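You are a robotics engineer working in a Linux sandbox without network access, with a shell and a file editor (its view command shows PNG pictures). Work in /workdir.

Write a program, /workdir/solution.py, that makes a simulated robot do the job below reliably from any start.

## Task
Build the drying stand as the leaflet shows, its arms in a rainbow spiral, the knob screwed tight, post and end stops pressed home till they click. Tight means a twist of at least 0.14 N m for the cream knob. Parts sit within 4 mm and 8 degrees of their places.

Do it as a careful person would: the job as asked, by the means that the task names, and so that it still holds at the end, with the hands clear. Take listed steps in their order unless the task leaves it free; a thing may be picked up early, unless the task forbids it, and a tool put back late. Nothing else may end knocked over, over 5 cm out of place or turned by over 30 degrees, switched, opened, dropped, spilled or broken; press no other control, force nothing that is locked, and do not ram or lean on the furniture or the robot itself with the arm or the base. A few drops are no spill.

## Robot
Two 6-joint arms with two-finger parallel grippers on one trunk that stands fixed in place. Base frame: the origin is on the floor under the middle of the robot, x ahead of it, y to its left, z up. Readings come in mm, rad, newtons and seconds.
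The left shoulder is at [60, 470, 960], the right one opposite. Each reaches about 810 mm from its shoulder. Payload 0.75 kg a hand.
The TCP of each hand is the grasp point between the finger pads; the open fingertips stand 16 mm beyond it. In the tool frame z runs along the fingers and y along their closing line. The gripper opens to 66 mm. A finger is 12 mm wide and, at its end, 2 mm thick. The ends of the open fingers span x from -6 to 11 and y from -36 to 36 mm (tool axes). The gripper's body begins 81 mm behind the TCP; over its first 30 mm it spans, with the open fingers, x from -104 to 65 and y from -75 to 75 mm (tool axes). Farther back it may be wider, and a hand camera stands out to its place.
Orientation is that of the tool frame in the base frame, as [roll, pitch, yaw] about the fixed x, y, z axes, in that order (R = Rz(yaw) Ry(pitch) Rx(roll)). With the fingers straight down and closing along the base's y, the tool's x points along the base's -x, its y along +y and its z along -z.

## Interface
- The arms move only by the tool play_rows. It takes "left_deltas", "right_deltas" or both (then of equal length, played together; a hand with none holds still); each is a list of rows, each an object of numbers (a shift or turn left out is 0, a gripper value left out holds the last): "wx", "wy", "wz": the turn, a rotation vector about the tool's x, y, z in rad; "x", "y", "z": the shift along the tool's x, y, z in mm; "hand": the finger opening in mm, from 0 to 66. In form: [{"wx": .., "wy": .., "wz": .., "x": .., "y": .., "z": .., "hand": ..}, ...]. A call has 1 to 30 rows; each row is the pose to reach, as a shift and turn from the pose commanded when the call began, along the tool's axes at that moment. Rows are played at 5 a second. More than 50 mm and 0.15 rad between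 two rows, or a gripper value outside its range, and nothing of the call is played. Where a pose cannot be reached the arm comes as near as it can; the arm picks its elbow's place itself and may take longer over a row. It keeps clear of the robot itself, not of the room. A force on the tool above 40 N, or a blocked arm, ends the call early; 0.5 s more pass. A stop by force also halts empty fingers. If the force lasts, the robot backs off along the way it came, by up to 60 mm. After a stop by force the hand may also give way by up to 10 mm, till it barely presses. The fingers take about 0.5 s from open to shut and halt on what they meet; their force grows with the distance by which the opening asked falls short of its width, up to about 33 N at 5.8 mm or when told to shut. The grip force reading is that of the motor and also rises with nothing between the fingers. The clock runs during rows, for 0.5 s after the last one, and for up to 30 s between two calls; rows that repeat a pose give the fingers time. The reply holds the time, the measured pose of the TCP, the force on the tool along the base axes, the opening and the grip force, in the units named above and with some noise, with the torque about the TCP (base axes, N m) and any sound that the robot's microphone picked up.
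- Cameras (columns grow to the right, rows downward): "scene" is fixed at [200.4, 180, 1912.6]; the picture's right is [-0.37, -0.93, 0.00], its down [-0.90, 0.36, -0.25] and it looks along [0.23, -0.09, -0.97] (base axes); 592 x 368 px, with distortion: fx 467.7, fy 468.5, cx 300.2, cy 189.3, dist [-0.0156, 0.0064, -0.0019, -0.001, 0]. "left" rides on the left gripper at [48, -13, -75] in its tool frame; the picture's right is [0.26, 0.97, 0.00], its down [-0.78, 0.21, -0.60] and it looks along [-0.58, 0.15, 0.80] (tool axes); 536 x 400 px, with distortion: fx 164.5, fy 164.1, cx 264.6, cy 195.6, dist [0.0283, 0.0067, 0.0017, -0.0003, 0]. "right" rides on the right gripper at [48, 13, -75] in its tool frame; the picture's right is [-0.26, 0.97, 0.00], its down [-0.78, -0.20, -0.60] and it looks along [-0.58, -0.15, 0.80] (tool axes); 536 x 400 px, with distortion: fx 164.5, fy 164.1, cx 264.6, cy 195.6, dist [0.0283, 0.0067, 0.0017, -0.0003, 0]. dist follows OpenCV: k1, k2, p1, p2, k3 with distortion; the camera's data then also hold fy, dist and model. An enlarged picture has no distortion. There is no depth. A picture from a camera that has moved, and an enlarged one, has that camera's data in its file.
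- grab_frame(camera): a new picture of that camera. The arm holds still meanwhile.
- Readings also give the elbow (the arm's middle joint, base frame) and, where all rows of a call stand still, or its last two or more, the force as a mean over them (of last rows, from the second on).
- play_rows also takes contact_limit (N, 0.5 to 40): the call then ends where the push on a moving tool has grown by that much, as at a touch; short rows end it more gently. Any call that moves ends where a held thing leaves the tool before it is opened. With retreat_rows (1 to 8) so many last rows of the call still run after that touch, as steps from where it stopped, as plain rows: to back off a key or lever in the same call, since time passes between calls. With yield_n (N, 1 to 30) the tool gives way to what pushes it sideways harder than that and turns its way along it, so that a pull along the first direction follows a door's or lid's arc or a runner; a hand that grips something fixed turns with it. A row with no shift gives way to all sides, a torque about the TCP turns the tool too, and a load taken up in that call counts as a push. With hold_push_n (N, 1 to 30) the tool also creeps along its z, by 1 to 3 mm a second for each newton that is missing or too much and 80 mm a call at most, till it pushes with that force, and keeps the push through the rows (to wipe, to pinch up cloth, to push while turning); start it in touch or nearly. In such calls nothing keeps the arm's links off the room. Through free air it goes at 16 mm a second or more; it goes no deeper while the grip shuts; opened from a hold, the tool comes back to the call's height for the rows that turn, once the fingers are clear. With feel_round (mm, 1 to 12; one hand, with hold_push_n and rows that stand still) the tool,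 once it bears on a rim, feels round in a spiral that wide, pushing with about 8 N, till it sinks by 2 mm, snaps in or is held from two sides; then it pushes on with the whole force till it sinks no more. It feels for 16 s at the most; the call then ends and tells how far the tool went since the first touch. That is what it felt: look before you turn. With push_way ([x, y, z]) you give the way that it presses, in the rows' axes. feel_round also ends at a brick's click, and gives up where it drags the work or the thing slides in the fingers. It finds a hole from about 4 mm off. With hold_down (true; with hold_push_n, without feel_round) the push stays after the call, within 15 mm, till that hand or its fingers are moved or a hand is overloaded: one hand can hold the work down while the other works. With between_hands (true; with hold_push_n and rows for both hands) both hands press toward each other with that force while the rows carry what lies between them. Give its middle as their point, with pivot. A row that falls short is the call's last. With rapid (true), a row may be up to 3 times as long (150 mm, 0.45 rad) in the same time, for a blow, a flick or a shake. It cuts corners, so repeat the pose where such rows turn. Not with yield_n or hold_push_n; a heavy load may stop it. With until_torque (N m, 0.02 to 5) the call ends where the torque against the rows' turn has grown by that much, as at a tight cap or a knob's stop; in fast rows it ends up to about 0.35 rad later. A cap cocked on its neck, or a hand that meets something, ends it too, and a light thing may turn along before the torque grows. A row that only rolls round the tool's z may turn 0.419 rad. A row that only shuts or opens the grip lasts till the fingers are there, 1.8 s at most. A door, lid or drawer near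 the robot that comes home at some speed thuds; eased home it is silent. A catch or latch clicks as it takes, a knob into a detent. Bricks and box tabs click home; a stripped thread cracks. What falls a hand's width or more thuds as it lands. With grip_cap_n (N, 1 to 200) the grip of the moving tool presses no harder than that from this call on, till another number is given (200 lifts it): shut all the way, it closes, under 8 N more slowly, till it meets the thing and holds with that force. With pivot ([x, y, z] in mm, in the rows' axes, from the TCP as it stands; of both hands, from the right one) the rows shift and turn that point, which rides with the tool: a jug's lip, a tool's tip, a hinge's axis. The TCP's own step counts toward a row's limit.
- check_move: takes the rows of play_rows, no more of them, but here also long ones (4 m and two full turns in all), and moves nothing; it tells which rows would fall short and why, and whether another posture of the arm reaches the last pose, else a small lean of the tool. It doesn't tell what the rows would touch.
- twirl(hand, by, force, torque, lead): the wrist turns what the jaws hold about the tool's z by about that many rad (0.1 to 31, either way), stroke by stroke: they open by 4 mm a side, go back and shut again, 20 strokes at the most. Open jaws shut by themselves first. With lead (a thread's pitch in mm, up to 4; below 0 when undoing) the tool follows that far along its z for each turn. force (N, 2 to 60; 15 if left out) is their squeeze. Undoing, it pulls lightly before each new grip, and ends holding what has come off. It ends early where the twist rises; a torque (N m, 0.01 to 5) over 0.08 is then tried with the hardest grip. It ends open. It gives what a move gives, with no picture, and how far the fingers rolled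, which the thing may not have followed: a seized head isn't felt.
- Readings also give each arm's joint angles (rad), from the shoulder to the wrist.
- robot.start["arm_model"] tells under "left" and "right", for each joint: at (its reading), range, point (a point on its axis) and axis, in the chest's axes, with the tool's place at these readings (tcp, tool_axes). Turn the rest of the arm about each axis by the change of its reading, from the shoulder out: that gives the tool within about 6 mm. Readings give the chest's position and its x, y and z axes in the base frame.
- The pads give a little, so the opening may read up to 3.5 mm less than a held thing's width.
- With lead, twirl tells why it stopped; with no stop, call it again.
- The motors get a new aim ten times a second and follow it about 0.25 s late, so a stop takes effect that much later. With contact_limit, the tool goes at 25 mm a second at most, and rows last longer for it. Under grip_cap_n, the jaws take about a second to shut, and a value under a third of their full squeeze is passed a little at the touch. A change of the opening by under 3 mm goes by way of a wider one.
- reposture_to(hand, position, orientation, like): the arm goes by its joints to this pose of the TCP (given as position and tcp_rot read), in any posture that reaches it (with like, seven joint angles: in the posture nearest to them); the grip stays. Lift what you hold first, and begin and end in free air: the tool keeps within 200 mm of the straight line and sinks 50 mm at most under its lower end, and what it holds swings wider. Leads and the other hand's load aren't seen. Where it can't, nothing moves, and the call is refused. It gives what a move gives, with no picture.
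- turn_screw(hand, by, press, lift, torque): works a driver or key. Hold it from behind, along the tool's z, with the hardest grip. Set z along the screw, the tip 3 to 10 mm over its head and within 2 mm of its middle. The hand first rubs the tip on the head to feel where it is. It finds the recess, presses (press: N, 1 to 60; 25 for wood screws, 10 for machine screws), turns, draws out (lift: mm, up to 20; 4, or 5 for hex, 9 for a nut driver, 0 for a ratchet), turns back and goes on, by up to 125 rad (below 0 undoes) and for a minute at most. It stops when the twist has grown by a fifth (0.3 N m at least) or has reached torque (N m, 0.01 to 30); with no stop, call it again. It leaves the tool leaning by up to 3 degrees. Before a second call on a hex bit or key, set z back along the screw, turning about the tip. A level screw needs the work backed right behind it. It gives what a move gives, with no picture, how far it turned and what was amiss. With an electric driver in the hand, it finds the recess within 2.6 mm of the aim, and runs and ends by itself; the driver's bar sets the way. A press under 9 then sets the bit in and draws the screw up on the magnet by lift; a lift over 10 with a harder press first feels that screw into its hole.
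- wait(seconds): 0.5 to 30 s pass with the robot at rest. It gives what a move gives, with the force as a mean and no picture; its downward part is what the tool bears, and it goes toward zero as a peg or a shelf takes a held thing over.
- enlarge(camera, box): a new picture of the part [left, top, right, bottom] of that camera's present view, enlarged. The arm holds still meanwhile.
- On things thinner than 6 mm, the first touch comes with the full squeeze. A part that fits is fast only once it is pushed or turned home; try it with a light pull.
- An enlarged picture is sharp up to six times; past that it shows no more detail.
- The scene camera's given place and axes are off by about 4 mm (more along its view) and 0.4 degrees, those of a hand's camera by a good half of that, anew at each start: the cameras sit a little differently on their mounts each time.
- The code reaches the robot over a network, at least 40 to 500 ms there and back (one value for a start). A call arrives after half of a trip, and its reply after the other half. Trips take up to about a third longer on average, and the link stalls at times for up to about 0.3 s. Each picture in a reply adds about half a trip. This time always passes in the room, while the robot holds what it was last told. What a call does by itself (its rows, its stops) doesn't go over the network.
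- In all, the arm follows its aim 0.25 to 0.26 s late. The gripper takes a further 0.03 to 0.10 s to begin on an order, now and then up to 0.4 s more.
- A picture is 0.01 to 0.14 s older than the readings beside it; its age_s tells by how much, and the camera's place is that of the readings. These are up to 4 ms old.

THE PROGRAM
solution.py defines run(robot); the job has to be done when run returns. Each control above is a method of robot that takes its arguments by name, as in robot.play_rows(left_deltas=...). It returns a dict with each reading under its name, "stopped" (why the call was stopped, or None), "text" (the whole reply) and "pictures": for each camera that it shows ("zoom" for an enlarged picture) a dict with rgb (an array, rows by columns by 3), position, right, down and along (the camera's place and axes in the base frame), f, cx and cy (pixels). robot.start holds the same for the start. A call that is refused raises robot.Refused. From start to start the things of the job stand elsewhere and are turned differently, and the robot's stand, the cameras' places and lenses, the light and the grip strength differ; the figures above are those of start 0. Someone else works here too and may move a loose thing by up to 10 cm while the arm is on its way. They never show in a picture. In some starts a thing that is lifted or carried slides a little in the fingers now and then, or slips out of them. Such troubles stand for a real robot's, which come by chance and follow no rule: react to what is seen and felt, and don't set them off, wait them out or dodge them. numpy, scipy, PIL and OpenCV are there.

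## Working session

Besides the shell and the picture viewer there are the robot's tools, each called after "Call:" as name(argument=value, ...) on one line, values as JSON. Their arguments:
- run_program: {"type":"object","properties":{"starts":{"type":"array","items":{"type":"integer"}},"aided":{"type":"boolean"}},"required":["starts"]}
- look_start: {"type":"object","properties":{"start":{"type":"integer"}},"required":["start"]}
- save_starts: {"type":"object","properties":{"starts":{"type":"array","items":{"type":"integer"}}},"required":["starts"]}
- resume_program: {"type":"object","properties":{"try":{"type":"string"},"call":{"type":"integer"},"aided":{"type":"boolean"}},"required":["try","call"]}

Start 0 reads:
clock: 0.0
left_position: [324.1, 142.2, 995.7]
left_tcp_rot: [3.124, -0.014, 3.138]
left_force: [0.4, -0.3, -0.6]
left_moment: [-0.01, 0.03, 0.0]
left_opening: 65.9
left_gripper_force: 0.1
left_joint angles: [0.892, 0.237, 0.0, 1.477, 0.0, 1.45, 0.888]
left_elbow: [140.1, 370.0, 1238.1]
right_position: [344.5, -692.7, 987.1]
right_tcp_rot: [3.126, -0.022, 3.138]
right_force: [0.5, -0.8, -0.2]
right_moment: [-0.06, -0.03, 0.05]
right_opening: 65.9
right_gripper_force: 0.0
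right_joint angles: [-0.663, 0.052, 0.0, 1.754, -0.003, 1.363, -0.66]
right_elbow: [119.2, -516.2, 1255.9]
chest position: [0.1, -0.0, 959.8]
chest axes: [[1.0, 0.0, 0.0], [0.0, 1.0, 0.0], [0.0, 0.0, 1.0]]
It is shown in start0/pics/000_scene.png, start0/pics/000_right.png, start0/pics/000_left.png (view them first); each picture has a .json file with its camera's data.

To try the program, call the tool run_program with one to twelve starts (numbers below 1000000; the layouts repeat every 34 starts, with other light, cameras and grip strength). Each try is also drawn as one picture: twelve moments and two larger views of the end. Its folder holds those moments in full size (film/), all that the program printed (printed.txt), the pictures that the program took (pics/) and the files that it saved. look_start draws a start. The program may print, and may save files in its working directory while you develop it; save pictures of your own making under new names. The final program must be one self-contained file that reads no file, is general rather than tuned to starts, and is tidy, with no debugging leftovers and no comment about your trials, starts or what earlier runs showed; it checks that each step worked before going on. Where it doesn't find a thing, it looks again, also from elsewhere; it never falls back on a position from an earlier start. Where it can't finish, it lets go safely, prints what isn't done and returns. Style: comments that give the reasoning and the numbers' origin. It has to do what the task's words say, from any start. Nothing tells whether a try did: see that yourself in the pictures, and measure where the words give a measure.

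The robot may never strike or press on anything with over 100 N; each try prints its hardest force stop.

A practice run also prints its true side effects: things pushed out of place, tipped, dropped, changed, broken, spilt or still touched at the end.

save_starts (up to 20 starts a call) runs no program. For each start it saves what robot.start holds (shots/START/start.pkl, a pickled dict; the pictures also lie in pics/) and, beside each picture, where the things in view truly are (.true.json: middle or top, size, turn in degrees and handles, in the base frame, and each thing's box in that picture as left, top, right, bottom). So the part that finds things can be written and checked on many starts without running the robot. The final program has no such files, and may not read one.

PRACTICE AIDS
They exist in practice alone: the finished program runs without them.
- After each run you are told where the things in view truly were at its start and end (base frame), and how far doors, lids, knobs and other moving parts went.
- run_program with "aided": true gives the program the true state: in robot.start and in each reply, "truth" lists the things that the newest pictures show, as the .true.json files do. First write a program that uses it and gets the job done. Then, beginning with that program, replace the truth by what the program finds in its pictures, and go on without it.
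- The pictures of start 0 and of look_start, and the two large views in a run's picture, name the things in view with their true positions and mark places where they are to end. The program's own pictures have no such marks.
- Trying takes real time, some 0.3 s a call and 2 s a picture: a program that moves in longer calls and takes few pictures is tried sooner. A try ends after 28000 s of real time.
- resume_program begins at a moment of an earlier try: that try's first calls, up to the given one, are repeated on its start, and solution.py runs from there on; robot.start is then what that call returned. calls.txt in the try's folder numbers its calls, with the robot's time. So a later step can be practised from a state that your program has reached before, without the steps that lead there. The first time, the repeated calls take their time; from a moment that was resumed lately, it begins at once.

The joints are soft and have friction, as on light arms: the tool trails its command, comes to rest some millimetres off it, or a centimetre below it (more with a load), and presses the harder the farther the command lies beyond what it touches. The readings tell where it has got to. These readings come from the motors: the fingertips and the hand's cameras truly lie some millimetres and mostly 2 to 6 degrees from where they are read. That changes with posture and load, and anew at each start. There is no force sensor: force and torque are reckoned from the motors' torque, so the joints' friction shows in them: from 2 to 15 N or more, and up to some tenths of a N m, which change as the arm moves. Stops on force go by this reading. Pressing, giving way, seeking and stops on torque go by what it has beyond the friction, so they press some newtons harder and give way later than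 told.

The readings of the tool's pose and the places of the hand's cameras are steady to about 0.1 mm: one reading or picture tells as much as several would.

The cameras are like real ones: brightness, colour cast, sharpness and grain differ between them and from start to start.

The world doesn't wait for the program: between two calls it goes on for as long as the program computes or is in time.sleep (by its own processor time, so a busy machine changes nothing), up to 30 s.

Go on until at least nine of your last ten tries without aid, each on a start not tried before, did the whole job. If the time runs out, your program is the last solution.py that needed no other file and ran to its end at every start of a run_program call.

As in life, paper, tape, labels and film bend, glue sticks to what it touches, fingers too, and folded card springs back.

```bash
cd /workdir; ls -laR . | head -50; cat start0/pics/*.json; nproc; free -g; python3 -V; pip list 2>/dev/null
```

```text
.:
total 16
drwxr-xr-x  4 agent agent 4096 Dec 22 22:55 .
drwxr-xr-x 22 root  root  4096 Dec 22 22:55 ..
drwxr-xr-x  2 agent agent 4096 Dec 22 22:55 pics
drwxr-xr-x  3 agent agent 4096 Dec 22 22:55 start0

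./pics:
total 8
drwxr-xr-x 2 agent agent 4096 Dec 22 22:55 .
drwxr-xr-x 4 agent agent 4096 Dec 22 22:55 ..

./start0:
total 12
drwxr-xr-x 3 agent agent 4096 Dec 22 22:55 .
drwxr-xr-x 4 agent agent 4096 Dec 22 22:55 ..
drwxr-xr-x 2 agent agent 4096 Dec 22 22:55 pics

./start0/pics:
total 940
drwxr-xr-x 2 agent agent   4096 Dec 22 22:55 .
drwxr-xr-x 3 agent agent   4096 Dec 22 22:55 ..
-rw-r--r-- 1 agent agent    272 Jan  1  1970 000_left.json
-rw-r--r-- 1 agent agent 293610 Jan  1  1970 000_left.png
-rw-r--r-- 1 agent agent    275 Jan  1  1970 000_right.json
-rw-r--r-- 1 agent agent 297206 Jan  1  1970 000_right.png
-rw-r--r-- 1 agent agent    276 Jan  1  1970 000_scene.json
-rw-r--r-- 1 agent agent 346313 Jan  1  1970 000_scene.png
{"position": [278.1, 129.4, 1069.1], "right": [-0.2526, 0.9674, 0.02], "down": [0.7853, 0.1929, 0.5884], "along": [0.5653, 0.1644, -0.8083], "f": 164.5, "cx": 264.6, "cy": 195.6, "fy": 164.1, "dist": [0.0283, 0.0067, 0.0017, -0.0003, 0], "model": "radial", "age_s": 0.021}{"position": [298.0, -681.5, 1063.8], "right": [0.2585, 0.966, 0.0089], "down": [0.7896, -0.2166, 0.5741], "along": [0.5565, -0.1414, -0.8187], "f": 164.5, "cx": 264.6, "cy": 195.6, "fy": 164.1, "dist": [0.0283, 0.0067, 0.0017, -0.0003, 0], "model": "radial", "age_s": 0.043}{"position": [200.4, 180.0, 1912.6], "right": [-0.3673, -0.9301, 0.0], "down": [-0.9014, 0.3559, -0.2467], "along": [0.2295, -0.0906, -0.9691], "f": 467.7, "cx": 300.2, "cy": 189.3, "fy": 468.5, "dist": [-0.0156, 0.0064, -0.0019, -0.001, 0], "model": "radial", "age_s": 0.099}2
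               total        used        free      shared  buff/cache   available
Mem:               3           0           3           0           0           3
Swap:              0           0           0
Python 3.13.15
```

View /workdir/start0/pics/000_scene.png

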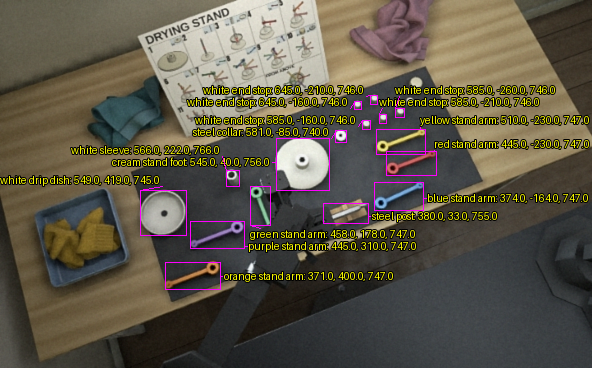

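View /workdir/start0/pics/000_right.png

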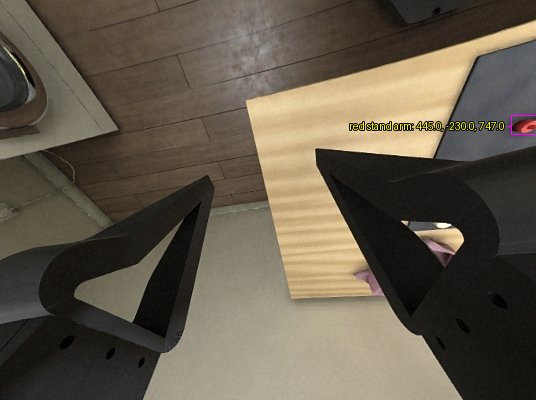

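View /workdir/start0/pics/000_left.png

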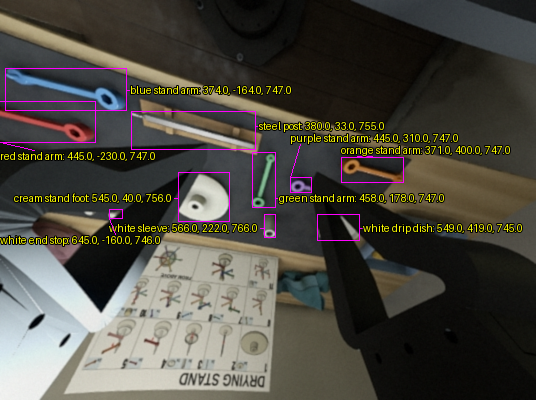

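Call:
save_starts(starts=[0,1,2,3,4,5,6,7,8,9,10,11,12,13,14,15,16,17,18,19])

```text
shots/0: start.pkl, pics/000_scene.true.json, pics/000_right.true.json, pics/000_left.true.json
shots/1: start.pkl, pics/000_scene.true.json, pics/000_right.true.json, pics/000_left.true.json
shots/2: start.pkl, pics/000_scene.true.json, pics/000_right.true.json, pics/000_left.true.json
shots/3: start.pkl, pics/000_scene.true.json, pics/000_right.true.json, pics/000_left.true.json
shots/4: start.pkl, pics/000_scene.true.json, pics/000_right.true.json, pics/000_left.true.json
shots/5: start.pkl, pics/000_scene.true.json, pics/000_right.true.json, pics/000_left.true.json
shots/6: start.pkl, pics/000_scene.true.json, pics/000_right.true.json, pics/000_left.true.json
shots/7: start.pkl, pics/000_scene.true.json, pics/000_right.true.json, pics/000_left.true.json
shots/8: start.pkl, pics/000_scene.true.json, pics/000_right.true.json, pics/000_left.true.json
shots/9: start.pkl, pics/000_scene.true.json, pics/000_right.true.json, pics/000_left.true.json
shots/10: start.pkl, pics/000_scene.true.json, pics/000_right.true.json, pics/000_left.true.json
shots/11: start.pkl, pics/000_scene.true.json, pics/000_right.true.json, pics/000_left.true.json
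shots/12: start.pkl, pics/000_scene.true.json, pics/000_right.true.json, pics/000_left.true.json
shots/13: start.pkl, pics/000_scene.true.json, pics/000_right.true.json, pics/000_left.true.json
shots/14: start.pkl, pics/000_scene.true.json, pics/000_right.true.json, pics/000_left.true.json
shots/15: start.pkl, pics/000_scene.true.json, pics/000_right.true.json, pics/000_left.true.json
shots/16: start.pkl, pics/000_scene.true.json, pics/000_right.true.json, pics/000_left.true.json
shots/17: start.pkl, pics/000_scene.true.json, pics/000_right.true.json, pics/000_left.true.json
shots/18: start.pkl, pics/000_scene.true.json, pics/000_right.true.json, pics/000_left.true.json
shots/19: start.pkl, pics/000_scene.true.json, pics/000_right.true.json, pics/000_left.true.json
```

```bash
cd /workdir; ls -R shots | head -30; cat shots/0/pics/*scene*.true.json; python3 -c "
import pickle
d=pickle.load(open('shots/0/start.pkl','rb'))
for k,v in d.items():
    if k!='pictures': print(k,':',v)
for k,v in d['pictures'].items(): print(k,{a:(b if a!='rgb' else b.shape) for a,b in v.items()})
"; python3 -c "
import cv2,scipy,numpy,PIL;print(cv2.__version__,scipy.__version__,numpy.__version__,PIL.__version__)"
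```

```text
shots:
0
1
10
11
12
13
14
15
16
17
18
19
2
3
4
5
6
7
8
9

shots/0:
pics
start.pkl

shots/0/pics:
000_left.json
000_left.png
000_left.true.json
{"time_s": 0.0, "things": [{"name": "cream stand foot", "centre": [545.0, 40.0, 756.0], "size": [140.0, 140.0, 40.0], "yaw": -90.0, "tilt": 0, "foot_top_z": [736.0, 776.0], "box": [276, 138, 329, 190]}, {"name": "white drip dish", "centre": [549.0, 419.0, 745.0], "size": [114.0, 114.0, 18.0], "yaw": 91.0, "tilt": 0, "foot_top_z": [736.0, 754.0], "box": [140, 190, 186, 235]}, {"name": "white sleeve", "centre": [566.0, 222.0, 766.0], "size": [26.0, 26.0, 60.0], "yaw": -96.0, "tilt": 0, "foot_top_z": [736.0, 796.0], "box": [226, 170, 239, 186]}, {"name": "red stand arm", "centre": [445.0, -230.0, 747.0], "size": [138.0, 32.0, 22.0], "yaw": -90.0, "tilt": 0, "foot_top_z": [736.0, 758.0], "box": [386, 151, 436, 175]}, {"name": "orange stand arm", "centre": [371.0, 400.0, 747.0], "size": [138.0, 32.0, 22.0], "yaw": 90.0, "tilt": 0, "foot_top_z": [736.0, 758.0], "box": [165, 262, 220, 289]}, {"name": "yellow stand arm", "centre": [510.0, -230.0, 747.0], "size": [138.0, 32.0, 22.0], "yaw": -90.0, "tilt": 0, "foot_top_z": [736.0, 758.0], "box": [376, 129, 425, 154]}, {"name": "green stand arm", "centre": [458.0, 178.0, 747.0], "size": [138.0, 32.0, 22.0], "yaw": -179.0, "tilt": 0, "foot_top_z": [736.0, 758.0], "box": [250, 186, 270, 225]}, {"name": "blue stand arm", "centre": [374.0, -164.0, 747.0], "size": [138.0, 32.0, 22.0], "yaw": -86.0, "tilt": 0, "foot_top_z": [736.0, 758.0], "box": [374, 182, 423, 210]}, {"name": "purple stand arm", "centre": [445.0, 310.0, 747.0], "size": [138.0, 32.0, 22.0], "yaw": 90.0, "tilt": 0, "foot_top_z": [736.0, 758.0], "box": [190, 221, 244, 248]}, {"name": "steel collar", "centre": [581.0, -85.0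, 740.0], "size": [30.0, 30.0, 9.0], "yaw": -52.0, "tilt": 0, "foot_top_z": [736.0, 745.0], "box": [335, 130, 346, 142]}, {"name": "steel post", "centre": [380.0, 33.0, 755.0], "size": [14.0, 16.0, 214.0], "yaw": 176.0, "tilt": 90, "foot_top_z": [748.0, 762.0], "box": [323, 203, 368, 223]}, {"name": "white end stop", "centre": [585.0, -160.0, 746.0], "size": [19.0, 19.0, 20.0], "yaw": -90.0, "tilt": 0, "foot_top_z": [736.0, 756.0], "box": [362, 120, 370, 129]}, {"name": "white end stop", "centre": [585.0, -210.0, 746.0], "size": [19.0, 19.0, 20.0], "yaw": -90.0, "tilt": 0, "foot_top_z": [736.0, 756.0], "box": [379, 114, 386, 123]}, {"name": "white end stop", "centre": [585.0, -260.0, 746.0], "size": [19.0, 19.0, 20.0], "yaw": -90.0, "tilt": 0, "foot_top_z": [736.0, 756.0], "box": [395, 108, 404, 117]}, {"name": "white end stop", "centre": [645.0, -160.0, 746.0], "size": [19.0, 19.0, 20.0], "yaw": -90.0, "tilt": 0, "foot_top_z": [736.0, 756.0], "box": [354, 101, 361, 109]}, {"name": "white end stop", "centre": [645.0, -210.0, 746.0], "size": [19.0, 19.0, 20.0], "yaw": -90.0, "tilt": 0, "foot_top_z": [736.0, 756.0], "box": [370, 95, 377, 104]}]}stopped : None
text : clock: 0.0
left_position: [324.1, 142.2, 995.7]
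left_tcp_rot: [3.124, -0.014, 3.138]
left_force: [0.4, -0.3, -0.6]
left_moment: [-0.01, 0.03, 0.0]
left_opening: 65.9
left_gripper_force: 0.1
left_joint angles: [0.892, 0.237, 0.0, 1.477, 0.0, 1.45, 0.888]
left_elbow: [140.1, 370.0, 1238.1]
right_position: [344.5, -692.7, 987.1]
right_tcp_rot: [3.126, -0.022, 3.138]
right_force: [0.5, -0.8, -0.2]
right_moment: [-0.06, -0.03, 0.05]
right_opening: 65.9
right_gripper_force: 0.0
right_joint angles: [-0.663, 0.052, 0.0, 1.754, -0.003, 1.363, -0.66]
right_elbow: [119.2, -516.2, 1255.9]
chest position: [0.1, -0.0, 959.8]
chest axes: [[1.0, 0.0, 0.0], [0.0, 1.0, 0.0], [0.0, 0.0, 1.0]]
clock : 0.0
left_position : [324.1, 142.2, 995.7]
left_tcp_rot : [3.124, -0.014, 3.138]
left_force : [0.4, -0.3, -0.6]
left_moment : [-0.01, 0.03, 0.0]
left_opening : 65.9
left_gripper_force : 0.1
left_joint angles : [0.892, 0.237, 0.0, 1.477, 0.0, 1.45, 0.888]
left_elbow : [140.1, 370.0, 1238.1]
right_position : [344.5, -692.7, 987.1]
right_tcp_rot : [3.126, -0.022, 3.138]
right_force : [0.5, -0.8, -0.2]
right_moment : [-0.06, -0.03, 0.05]
right_opening : 65.9
right_gripper_force : 0.0
right_joint angles : [-0.663, 0.052, 0.0, 1.754, -0.003, 1.363, -0.66]
right_elbow : [119.2, -516.2, 1255.9]
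chest position : [0.1, -0.0, 959.8]
chest axes : [[1.0, 0.0, 0.0], [0.0, 1.0, 0.0], [0.0, 0.0, 1.0]]
arm_model : {'left': {'at': [0.89256, 0.23667, 0.0, 1.47585, 0.00035, 1.45089, 0.88785], 'range': [[-3.05433, 3.05433], [-1.81514, 1.22173], [0.0, 0.0], [0.03491, 3.10669], [-3.05433, 3.05433], [-1.8326, 2.19911], [-3.05433, 3.05433]], 'point': [[60.0, 470.0, -48.0], [60.0, 470.0, 0.0], [60.0, 470.0, 0.0], [140.5, 370.2, 277.7], [264.7, 216.0, 249.4], [326.8, 138.9, 235.3], [325.4, 140.7, 130.6]], 'axis': [[0.0, 0.0, -1.0], [0.7786, 0.6275, 0.0], [0.0, 0.0, 0.0], [0.7786, 0.6275, 0.0], [-0.6212, 0.7708, 0.1412], [0.7786, 0.6275, -0.0003], [0.0139, -0.0168, 0.9998]], 'slides': [False, False, False, False, False, False, False], 'tcp': [324.1, 142.3, 35.6], 'tool_axes': [[-0.9999, 0.0036, 0.0132], [0.0039, 0.9999, 0.0168], [-0.0131, 0.0168, -0.9998]]}, 'right': {'at': [-0.6627, 0.05236, 0.0, 1.75336, -0.00279, 1.36363, -0.65973], 'range': [[-3.05433, 3.05433], [-1.81514, 1.22173], [0.0, 0.0], [0.03491, 3.10669], [-3.05433, 3.05433], [-1.8326, 2.19911], [-3.05433, 3.05433]], 'point': [[60.0, -470.0, -48.1], [60.0, -470.0, 0.0], [60.0, -470.0, 0.0], [119.3, -516.2, 296.5], [272.6, -635.9, 249.9], [349.2, -695.8, 226.7], [346.8, -694.2, 121.9]], 'axis': [[0.0, 0.0, 1.0], [0.6153, 0.7883, 0.0], [0.0, 0.0, 0.0], [0.6153, 0.7883, 0.0], [0.7667, -0.5984, -0.2327], [0.6148, 0.7887, -0.0027], [-0.0235, 0.015, -0.9996]], 'slides': [False, False, False, False, False, False, False], 'tcp': [344.6, -692.8, 27.0], 'tool_axes': [[-0.9997, 0.0031, 0.0228], [0.0034, 0.9999, 0.0149], [-0.0227, 0.015, -0.9996]]}}
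scene {'position': array([ 200.4,  180. , 1912.6]), 'right': array([-0.3673, -0.9301,  0.    ]), 'down': array([-0.9014,  0.3559, -0.2467]), 'along': array([ 0.2295, -0.0906, -0.9691]), 'f': 467.7, 'cx': 300.2, 'cy': 189.3, 'fy': 468.5, 'dist': array([-0.0156,  0.0064, -0.0019, -0.001 ,  0.    ]), 'model': 'radial', 'age_s': 0.099, 'rgb': (368, 592, 3)}
right {'position': array([ 298. , -681.5, 1063.8]), 'right': array([0.2585, 0.966 , 0.0089]), 'down': array([ 0.7896, -0.2166,  0.5741]), 'along': array([ 0.5565, -0.1414, -0.8187]), 'f': 164.5, 'cx': 264.6, 'cy': 195.6, 'fy': 164.1, 'dist': array([ 0.0283,  0.0067,  0.0017, -0.0003,  0.    ]), 'model': 'radial', 'age_s': 0.043, 'rgb': (400, 536, 3)}
left {'position': array([ 278.1,  129.4, 1069.1]), 'right': array([-0.2526,  0.9674,  0.02  ]), 'down': array([0.7853, 0.1929, 0.5884]), 'along': array([ 0.5653,  0.1644, -0.8083]), 'f': 164.5, 'cx': 264.6, 'cy': 195.6, 'fy': 164.1, 'dist': array([ 0.0283,  0.0067,  0.0017, -0.0003,  0.    ]), 'model': 'radial', 'age_s': 0.021, 'rgb': (400, 536, 3)}
4.12.0 1.16.1 2.3.5 12.3.0
```

```bash
cd /workdir; cat > solution.py <<'E'
import numpy as np, cv2
def run(robot):
    for i,b in enumerate([[130,0,340,140],[135,0,235,70],[225,0,325,70],[150,50,250,120],[235,50,335,120],[270,130,370,230],[340,70,440,140],[370,120,450,220],[130,160,280,300]]):
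        r=robot.enlarge(camera="scene",box=b)
        p=r['pictures']['zoom']
        print(p['rgb'].shape,{k:v for k,v in p.items() if k!='rgb'}, r['clock'])
    for b in [[60,240,290,400],[120,90,280,160],[170,150,290,250]]:
        r=robot.enlarge(camera="left",box=b)
        p=r['pictures']['zoom']
        print(p['rgb'].shape,{k:v for k,v in p.items() if k!='rgb'}, r['clock'])
    print(r['text'])
    print(dir(robot))
E
```

```text
(no output)
```

Call:
run_program(starts=[0])

```text
start 0: the program crashed; ended at 0 s after 1 calls; force stops 0; side effects: none; picture: runs/002_start0/film.png
truly, at the start (base frame, mm): cream stand foot middle [545.0, 40.0, 756.0], turned -90.0 degrees; white drip dish middle [549.0, 419.0, 745.0], turned 91.0 degrees; white sleeve middle [566.0, 222.0, 766.0], turned -96.0 degrees; red stand arm middle [445.0, -230.0, 747.0], turned -90.0 degrees; orange stand arm middle [371.0, 400.0, 747.0], turned 90.0 degrees; yellow stand arm middle [510.0, -230.0, 747.0], turned -90.0 degrees; green stand arm middle [458.0, 178.0, 747.0], turned -179.0 degrees; blue stand arm middle [374.0, -164.0, 747.0], turned -86.0 degrees; purple stand arm middle [445.0, 310.0, 747.0], turned 90.0 degrees; steel collar middle [581.0, -85.0, 740.0], turned -52.0 degrees; steel post middle [380.0, 33.0, 755.0], turned 176.0 degrees; white end stop middle [585.0, -160.0, 746.0], turned -90.0 degrees; white end stop middle [585.0, -210.0, 746.0], turned -90.0 degrees; white end stop middle [585.0, -260.0, 746.0], turned -90.0 degrees; white end stop middle [645.0, -160.0, 746.0], turned -90.0 degrees; white end stop middle [645.0, -210.0, 746.0], turned -90.0 degrees
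truly, at the end (base frame, mm): cream stand foot middle [545.0, 40.0, 756.0], turned -90.0 degrees; white drip dish middle [549.0, 419.0, 745.0], turned 91.0 degrees; white sleeve middle [566.0, 222.0, 766.0], turned -96.0 degrees; red stand arm middle [445.0, -230.0, 747.0], turned -90.0 degrees; orange stand arm middle [371.0, 400.0, 747.0], turned 90.0 degrees; yellow stand arm middle [510.0, -230.0, 747.0], turned -90.0 degrees; green stand arm middle [458.0, 178.0, 747.0], turned -179.0 degrees; blue stand arm middle [374.0, -164.0, 747.0], turned -86.0 degrees; purple stand arm middle [445.0, 310.0, 747.0], turned 90.0 degrees; steel collar middle [581.0, -85.0, 740.0], turned -52.0 degrees; steel post middle [380.0, 33.0, 755.0], turned 176.0 degrees; white end stop middle [585.0, -160.0, 746.0], turned -90.0 degrees; white end stop middle [585.0, -210.0, 746.0], turned -90.0 degrees; white end stop middle [585.0, -260.0, 746.0], turned -90.0 degrees; white end stop middle [645.0, -160.0, 746.0], turned -90.0 degrees; white end stop middle [645.0, -210.0, 746.0], turned -90.0 degrees
Traceback (most recent call last):
  File "solution.py", line 6, in run
    print(p['rgb'].shape,{k:v for k,v in p.items() if k!='rgb'}, r['clock'])
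                                                                 ~^^^^^^^^^
KeyError: 'clock'
```

```bash
cd /workdir; sed -i "s/, r\['clock'\])/, list(r.keys()))/" solution.py; ls -R runs
```

```text
runs:
002_start0

runs/002_start0:
calls.txt
film
film.png
pics
printed.txt
solution.py

runs/002_start0/film:
00_0s.png
01_0s.png
02_0s.png
03_0s.png
04_0s.png
05_0s.png
06_0s.png
07_0s.png
08_0s.png
09_0s.png
10_0s.png
11_0s.png

runs/002_start0/pics:
000_left.json
000_left.png
000_right.json
000_right.png
000_scene.json
000_scene.png
001_zoom.json
001_zoom.png
```

Call:
run_program(starts=[0])

```text
start 0: the program ran to its end; ended at 2 s after 12 calls; force stops 0; side effects: none; picture: runs/003_start0/film.png
truly, at the start (base frame, mm): cream stand foot middle [545.0, 40.0, 756.0], turned -90.0 degrees; white drip dish middle [549.0, 419.0, 745.0], turned 91.0 degrees; white sleeve middle [566.0, 222.0, 766.0], turned -96.0 degrees; red stand arm middle [445.0, -230.0, 747.0], turned -90.0 degrees; orange stand arm middle [371.0, 400.0, 747.0], turned 90.0 degrees; yellow stand arm middle [510.0, -230.0, 747.0], turned -90.0 degrees; green stand arm middle [458.0, 178.0, 747.0], turned -179.0 degrees; blue stand arm middle [374.0, -164.0, 747.0], turned -86.0 degrees; purple stand arm middle [445.0, 310.0, 747.0], turned 90.0 degrees; steel collar middle [581.0, -85.0, 740.0], turned -52.0 degrees; steel post middle [380.0, 33.0, 755.0], turned 176.0 degrees; white end stop middle [585.0, -160.0, 746.0], turned -90.0 degrees; white end stop middle [585.0, -210.0, 746.0], turned -90.0 degrees; white end stop middle [585.0, -260.0, 746.0], turned -90.0 degrees; white end stop middle [645.0, -160.0, 746.0], turned -90.0 degrees; white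 end stop middle [645.0, -210.0, 746.0], turned -90.0 degrees
truly, at the end (base frame, mm): cream stand foot middle [545.0, 40.0, 756.0], turned -90.0 degrees; white drip dish middle [549.0, 419.0, 745.0], turned 91.0 degrees; white sleeve middle [566.0, 222.0, 766.0], turned -96.0 degrees; red stand arm middle [445.0, -230.0, 747.0], turned -90.0 degrees; orange stand arm middle [371.0, 400.0, 747.0], turned 90.0 degrees; yellow stand arm middle [510.0, -230.0, 747.0], turned -90.0 degrees; green stand arm middle [458.0, 178.0, 747.0], turned -179.0 degrees; blue stand arm middle [374.0, -164.0, 747.0], turned -86.0 degrees; purple stand arm middle [445.0, 310.0, 747.0], turned 90.0 degrees; steel collar middle [581.0, -85.0, 740.0], turned -52.0 degrees; steel post middle [380.0, 33.0, 755.0], turned 176.0 degrees; white end stop middle [585.0, -160.0, 746.0], turned -90.0 degrees; white end stop middle [585.0, -210.0, 746.0], turned -90.0 degrees; white end stop middle [585.0, -260.0, 746.0], turned -90.0 degrees; white end stop middle [645.0, -160.0, 746.0], turned -90.0 degrees; white end stop middle [645.0, -210.0, 746.0], turned -90.0 degrees
 cy of its own', 'pictures']
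(373, 592, 3) {'position': array([ 200.4,  180. , 1912.6]), 'right': array([-0.3673, -0.9301,  0.    ]), 'down': array([-0.9014,  0.3559, -0.2467]), 'along': array([ 0.2295, -0.0906, -0.9691]), 'f': 2495.7, 'cx': -184.1, 'cy': 635.8, 'age_s': 0.104} ['stopped', 'text', '5.34 times; it has an f, cx and cy of its own', 'pictures']
(373, 592, 3) {'position': array([ 200.4,  180. , 1912.6]), 'right': array([-0.3673, -0.9301,  0.    ]), 'down': array([-0.9014,  0.3559, -0.2467]), 'along': array([ 0.2295, -0.0906, -0.9691]), 'f': 1745.2, 'cx': -114.7, 'cy': 258.1, 'age_s': 0.11} ['stopped', 'text', '3.73 times; it has an f, cx and cy of its own', 'pictures']
(373, 592, 3) {'position': array([ 200.4,  180. , 1912.6]), 'right': array([-0.3673, -0.9301,  0.    ]), 'down': array([-0.9014,  0.3559, -0.2467]), 'along': array([ 0.2295, -0.0906, -0.9691]), 'f': 1244.2, 'cx': 549.8, 'cy': 77.8, 'age_s': 0.087} ['stopped', 'text', '2.66 times; it has an f, cx and cy of its own', 'pictures']
(396, 536, 3) {'position': array([ 278. ,  129.5, 1069.2]), 'right': array([-0.2526,  0.9674,  0.0217]), 'down': array([0.7858, 0.192 , 0.588 ]), 'along': array([ 0.5647,  0.1656, -0.8085]), 'f': 402.9, 'cx': 473.9, 'cy': -80.3, 'age_s': 0.018} ['stopped', 'text', '2.45 times; it has an f, cx and cy of its own', 'pictures']
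(396, 536, 3) {'position': array([ 278. ,  129.5, 1069.2]), 'right': array([-0.2526,  0.9674,  0.0217]), 'down': array([0.7858, 0.192 , 0.588 ]), 'along': array([ 0.5647,  0.1656, -0.8085]), 'f': 564.2, 'cx': 483.3, 'cy': 437.6, 'age_s': 0.038} ['stopped', 'text', '3.43 times; it has an f, cx and cy of its own', 'pictures']
(396, 536, 3) {'position': array([ 278. ,  129.5, 1069.2]), 'right': array([-0.2526,  0.9674,  0.0217]), 'down': array([0.7858, 0.192 , 0.5881]), 'along': array([ 0.5647,  0.1656, -0.8085]), 'f': 651.6, 'cx': 403.0, 'cy': 180.8, 'age_s': 0.024} ['stopped', 'text', '3.96 times; it has an f, cx and cy of its own', 'pictures']
3.96 times; it has an f, cx and cy of its own
['Refused', '__class__', '__delattr__', '__dict__', '__dir__', '__doc__', '__eq__', '__firstlineno__', '__format__', '__ge__', '__getattr__', '__getattribute__', '__getstate__', '__gt__', '__hash__', '__init__', '__init_subclass__', '__le__', '__lt__', '__module__', '__ne__', '__new__', '__reduce__', '__reduce_ex__', '__repr__', '__setattr__', '__sizeof__', '__static_attributes__', '__str__', '__subclasshook__', '__weakref__', '_answer', '_n', 'start']
```

View /workdir/runs/003_start0/pics/001_zoom.png

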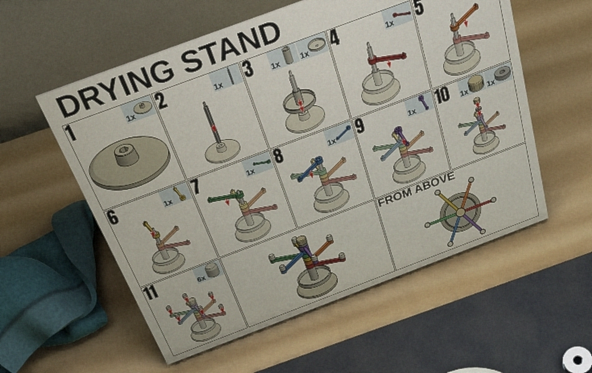

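View /workdir/runs/003_start0/film.png

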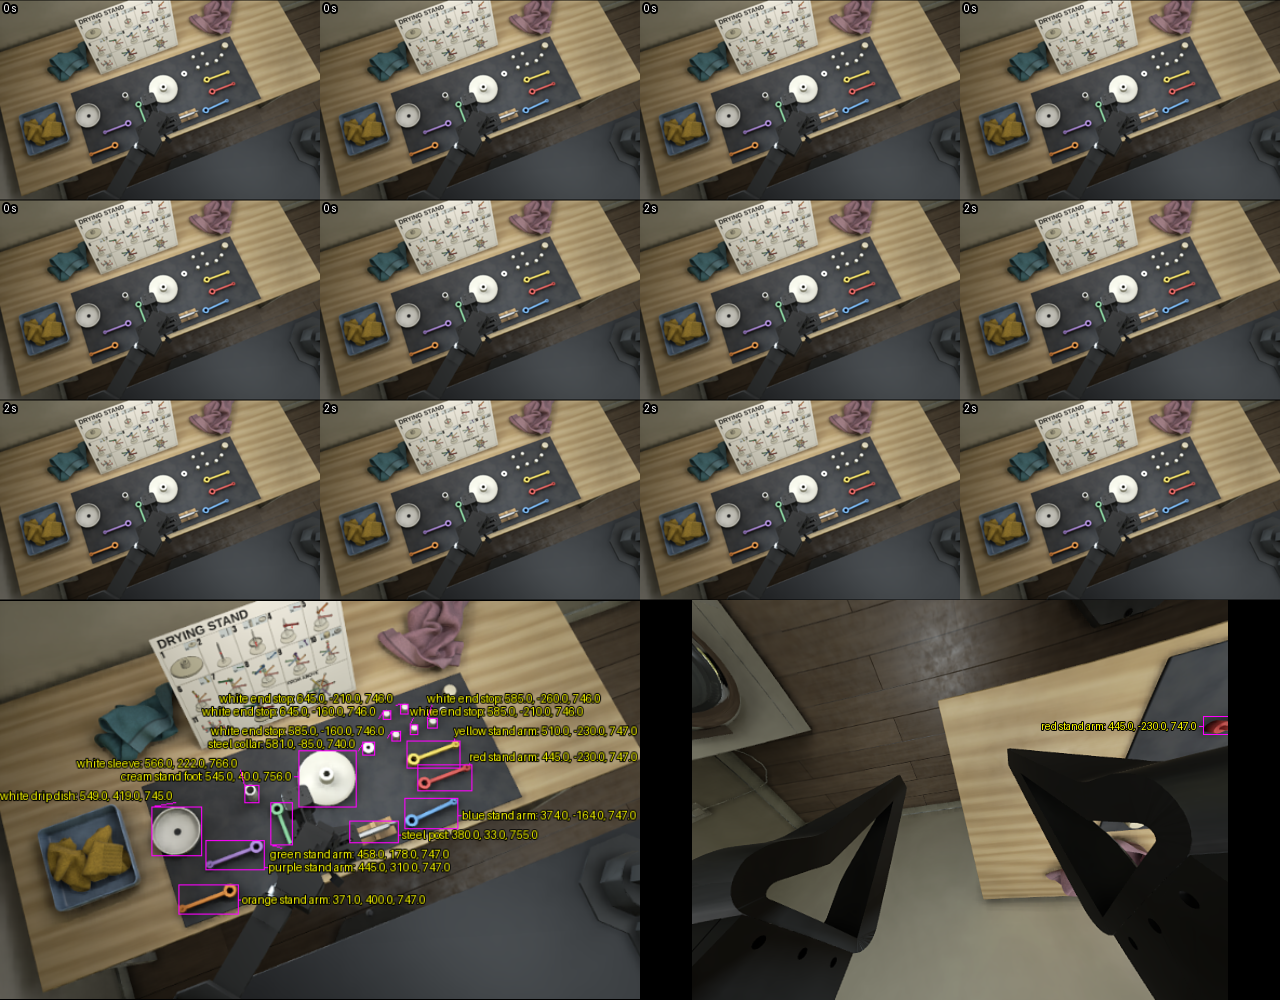

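```bash
cd /workdir; ls runs/003_start0/pics; cat runs/003_start0/calls.txt; cat > mont.py <<'E'
import sys,cv2,numpy as np
# usage: mont.py out cols scale files...
out=sys.argv[1];cols=int(sys.argv[2]);sc=float(sys.argv[3]);fs=sys.argv[4:]
ims=[cv2.imread(f) for f in fs]
ims=[cv2.resize(i,None,fx=sc,fy=sc,interpolation=cv2.INTER_CUBIC if sc>1 else cv2.INTER_AREA) for i in ims]
h=max(i.shape[0] for i in ims);w=max(i.shape[1] for i in ims)
rows=(len(ims)+cols-1)//cols
M=np.zeros((rows*h,cols*w,3),np.uint8)
for k,(i,f) in enumerate(zip(ims,fs)):
    y,x=(k//cols)*h,(k%cols)*w
    M[y:y+i.shape[0],x:x+i.shape[1]]=i
    p=f.split('/')
    cv2.putText(M,(p[1] if p[0]=='shots' else '')+' '+p[-1][:-4],(x+3,y+14),0,0.45,(0,255,255),1)
cv2.imwrite(out,M)
E
P=runs/003_start0/pics; python3 mont.py /tmp/a.png 2 1.4 $P/002_zoom.png $P/003_zoom.png $P/004_zoom.png $P/005_zoom.png;  python3 mont.py /tmp/b.png 2 1.2 $P/006_zoom.png $P/007_zoom.png $P/008_zoom.png $P/009_zoom.png $P/011_zoom.png $P/012_zoom.png
```

```text
000_left.json
000_left.png
000_right.json
000_right.png
000_scene.json
000_scene.png
001_zoom.json
001_zoom.png
002_zoom.json
002_zoom.png
003_zoom.json
003_zoom.png
004_zoom.json
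004_zoom.png
005_zoom.json
005_zoom.png
006_zoom.json
006_zoom.png
007_zoom.json
007_zoom.png
008_zoom.json
008_zoom.png
009_zoom.json
009_zoom.png
010_zoom.json
010_zoom.png
011_zoom.json
011_zoom.png
012_zoom.json
012_zoom.png
1 0.1 s enlarge
2 0.2 s enlarge
3 0.3 s enlarge
4 0.4 s enlarge
5 0.5 s enlarge
6 0.6 s enlarge
7 0.9 s enlarge
8 1.1 s enlarge
9 1.2 s enlarge
10 1.3 s enlarge
11 1.4 s enlarge
12 1.5 s enlarge
```

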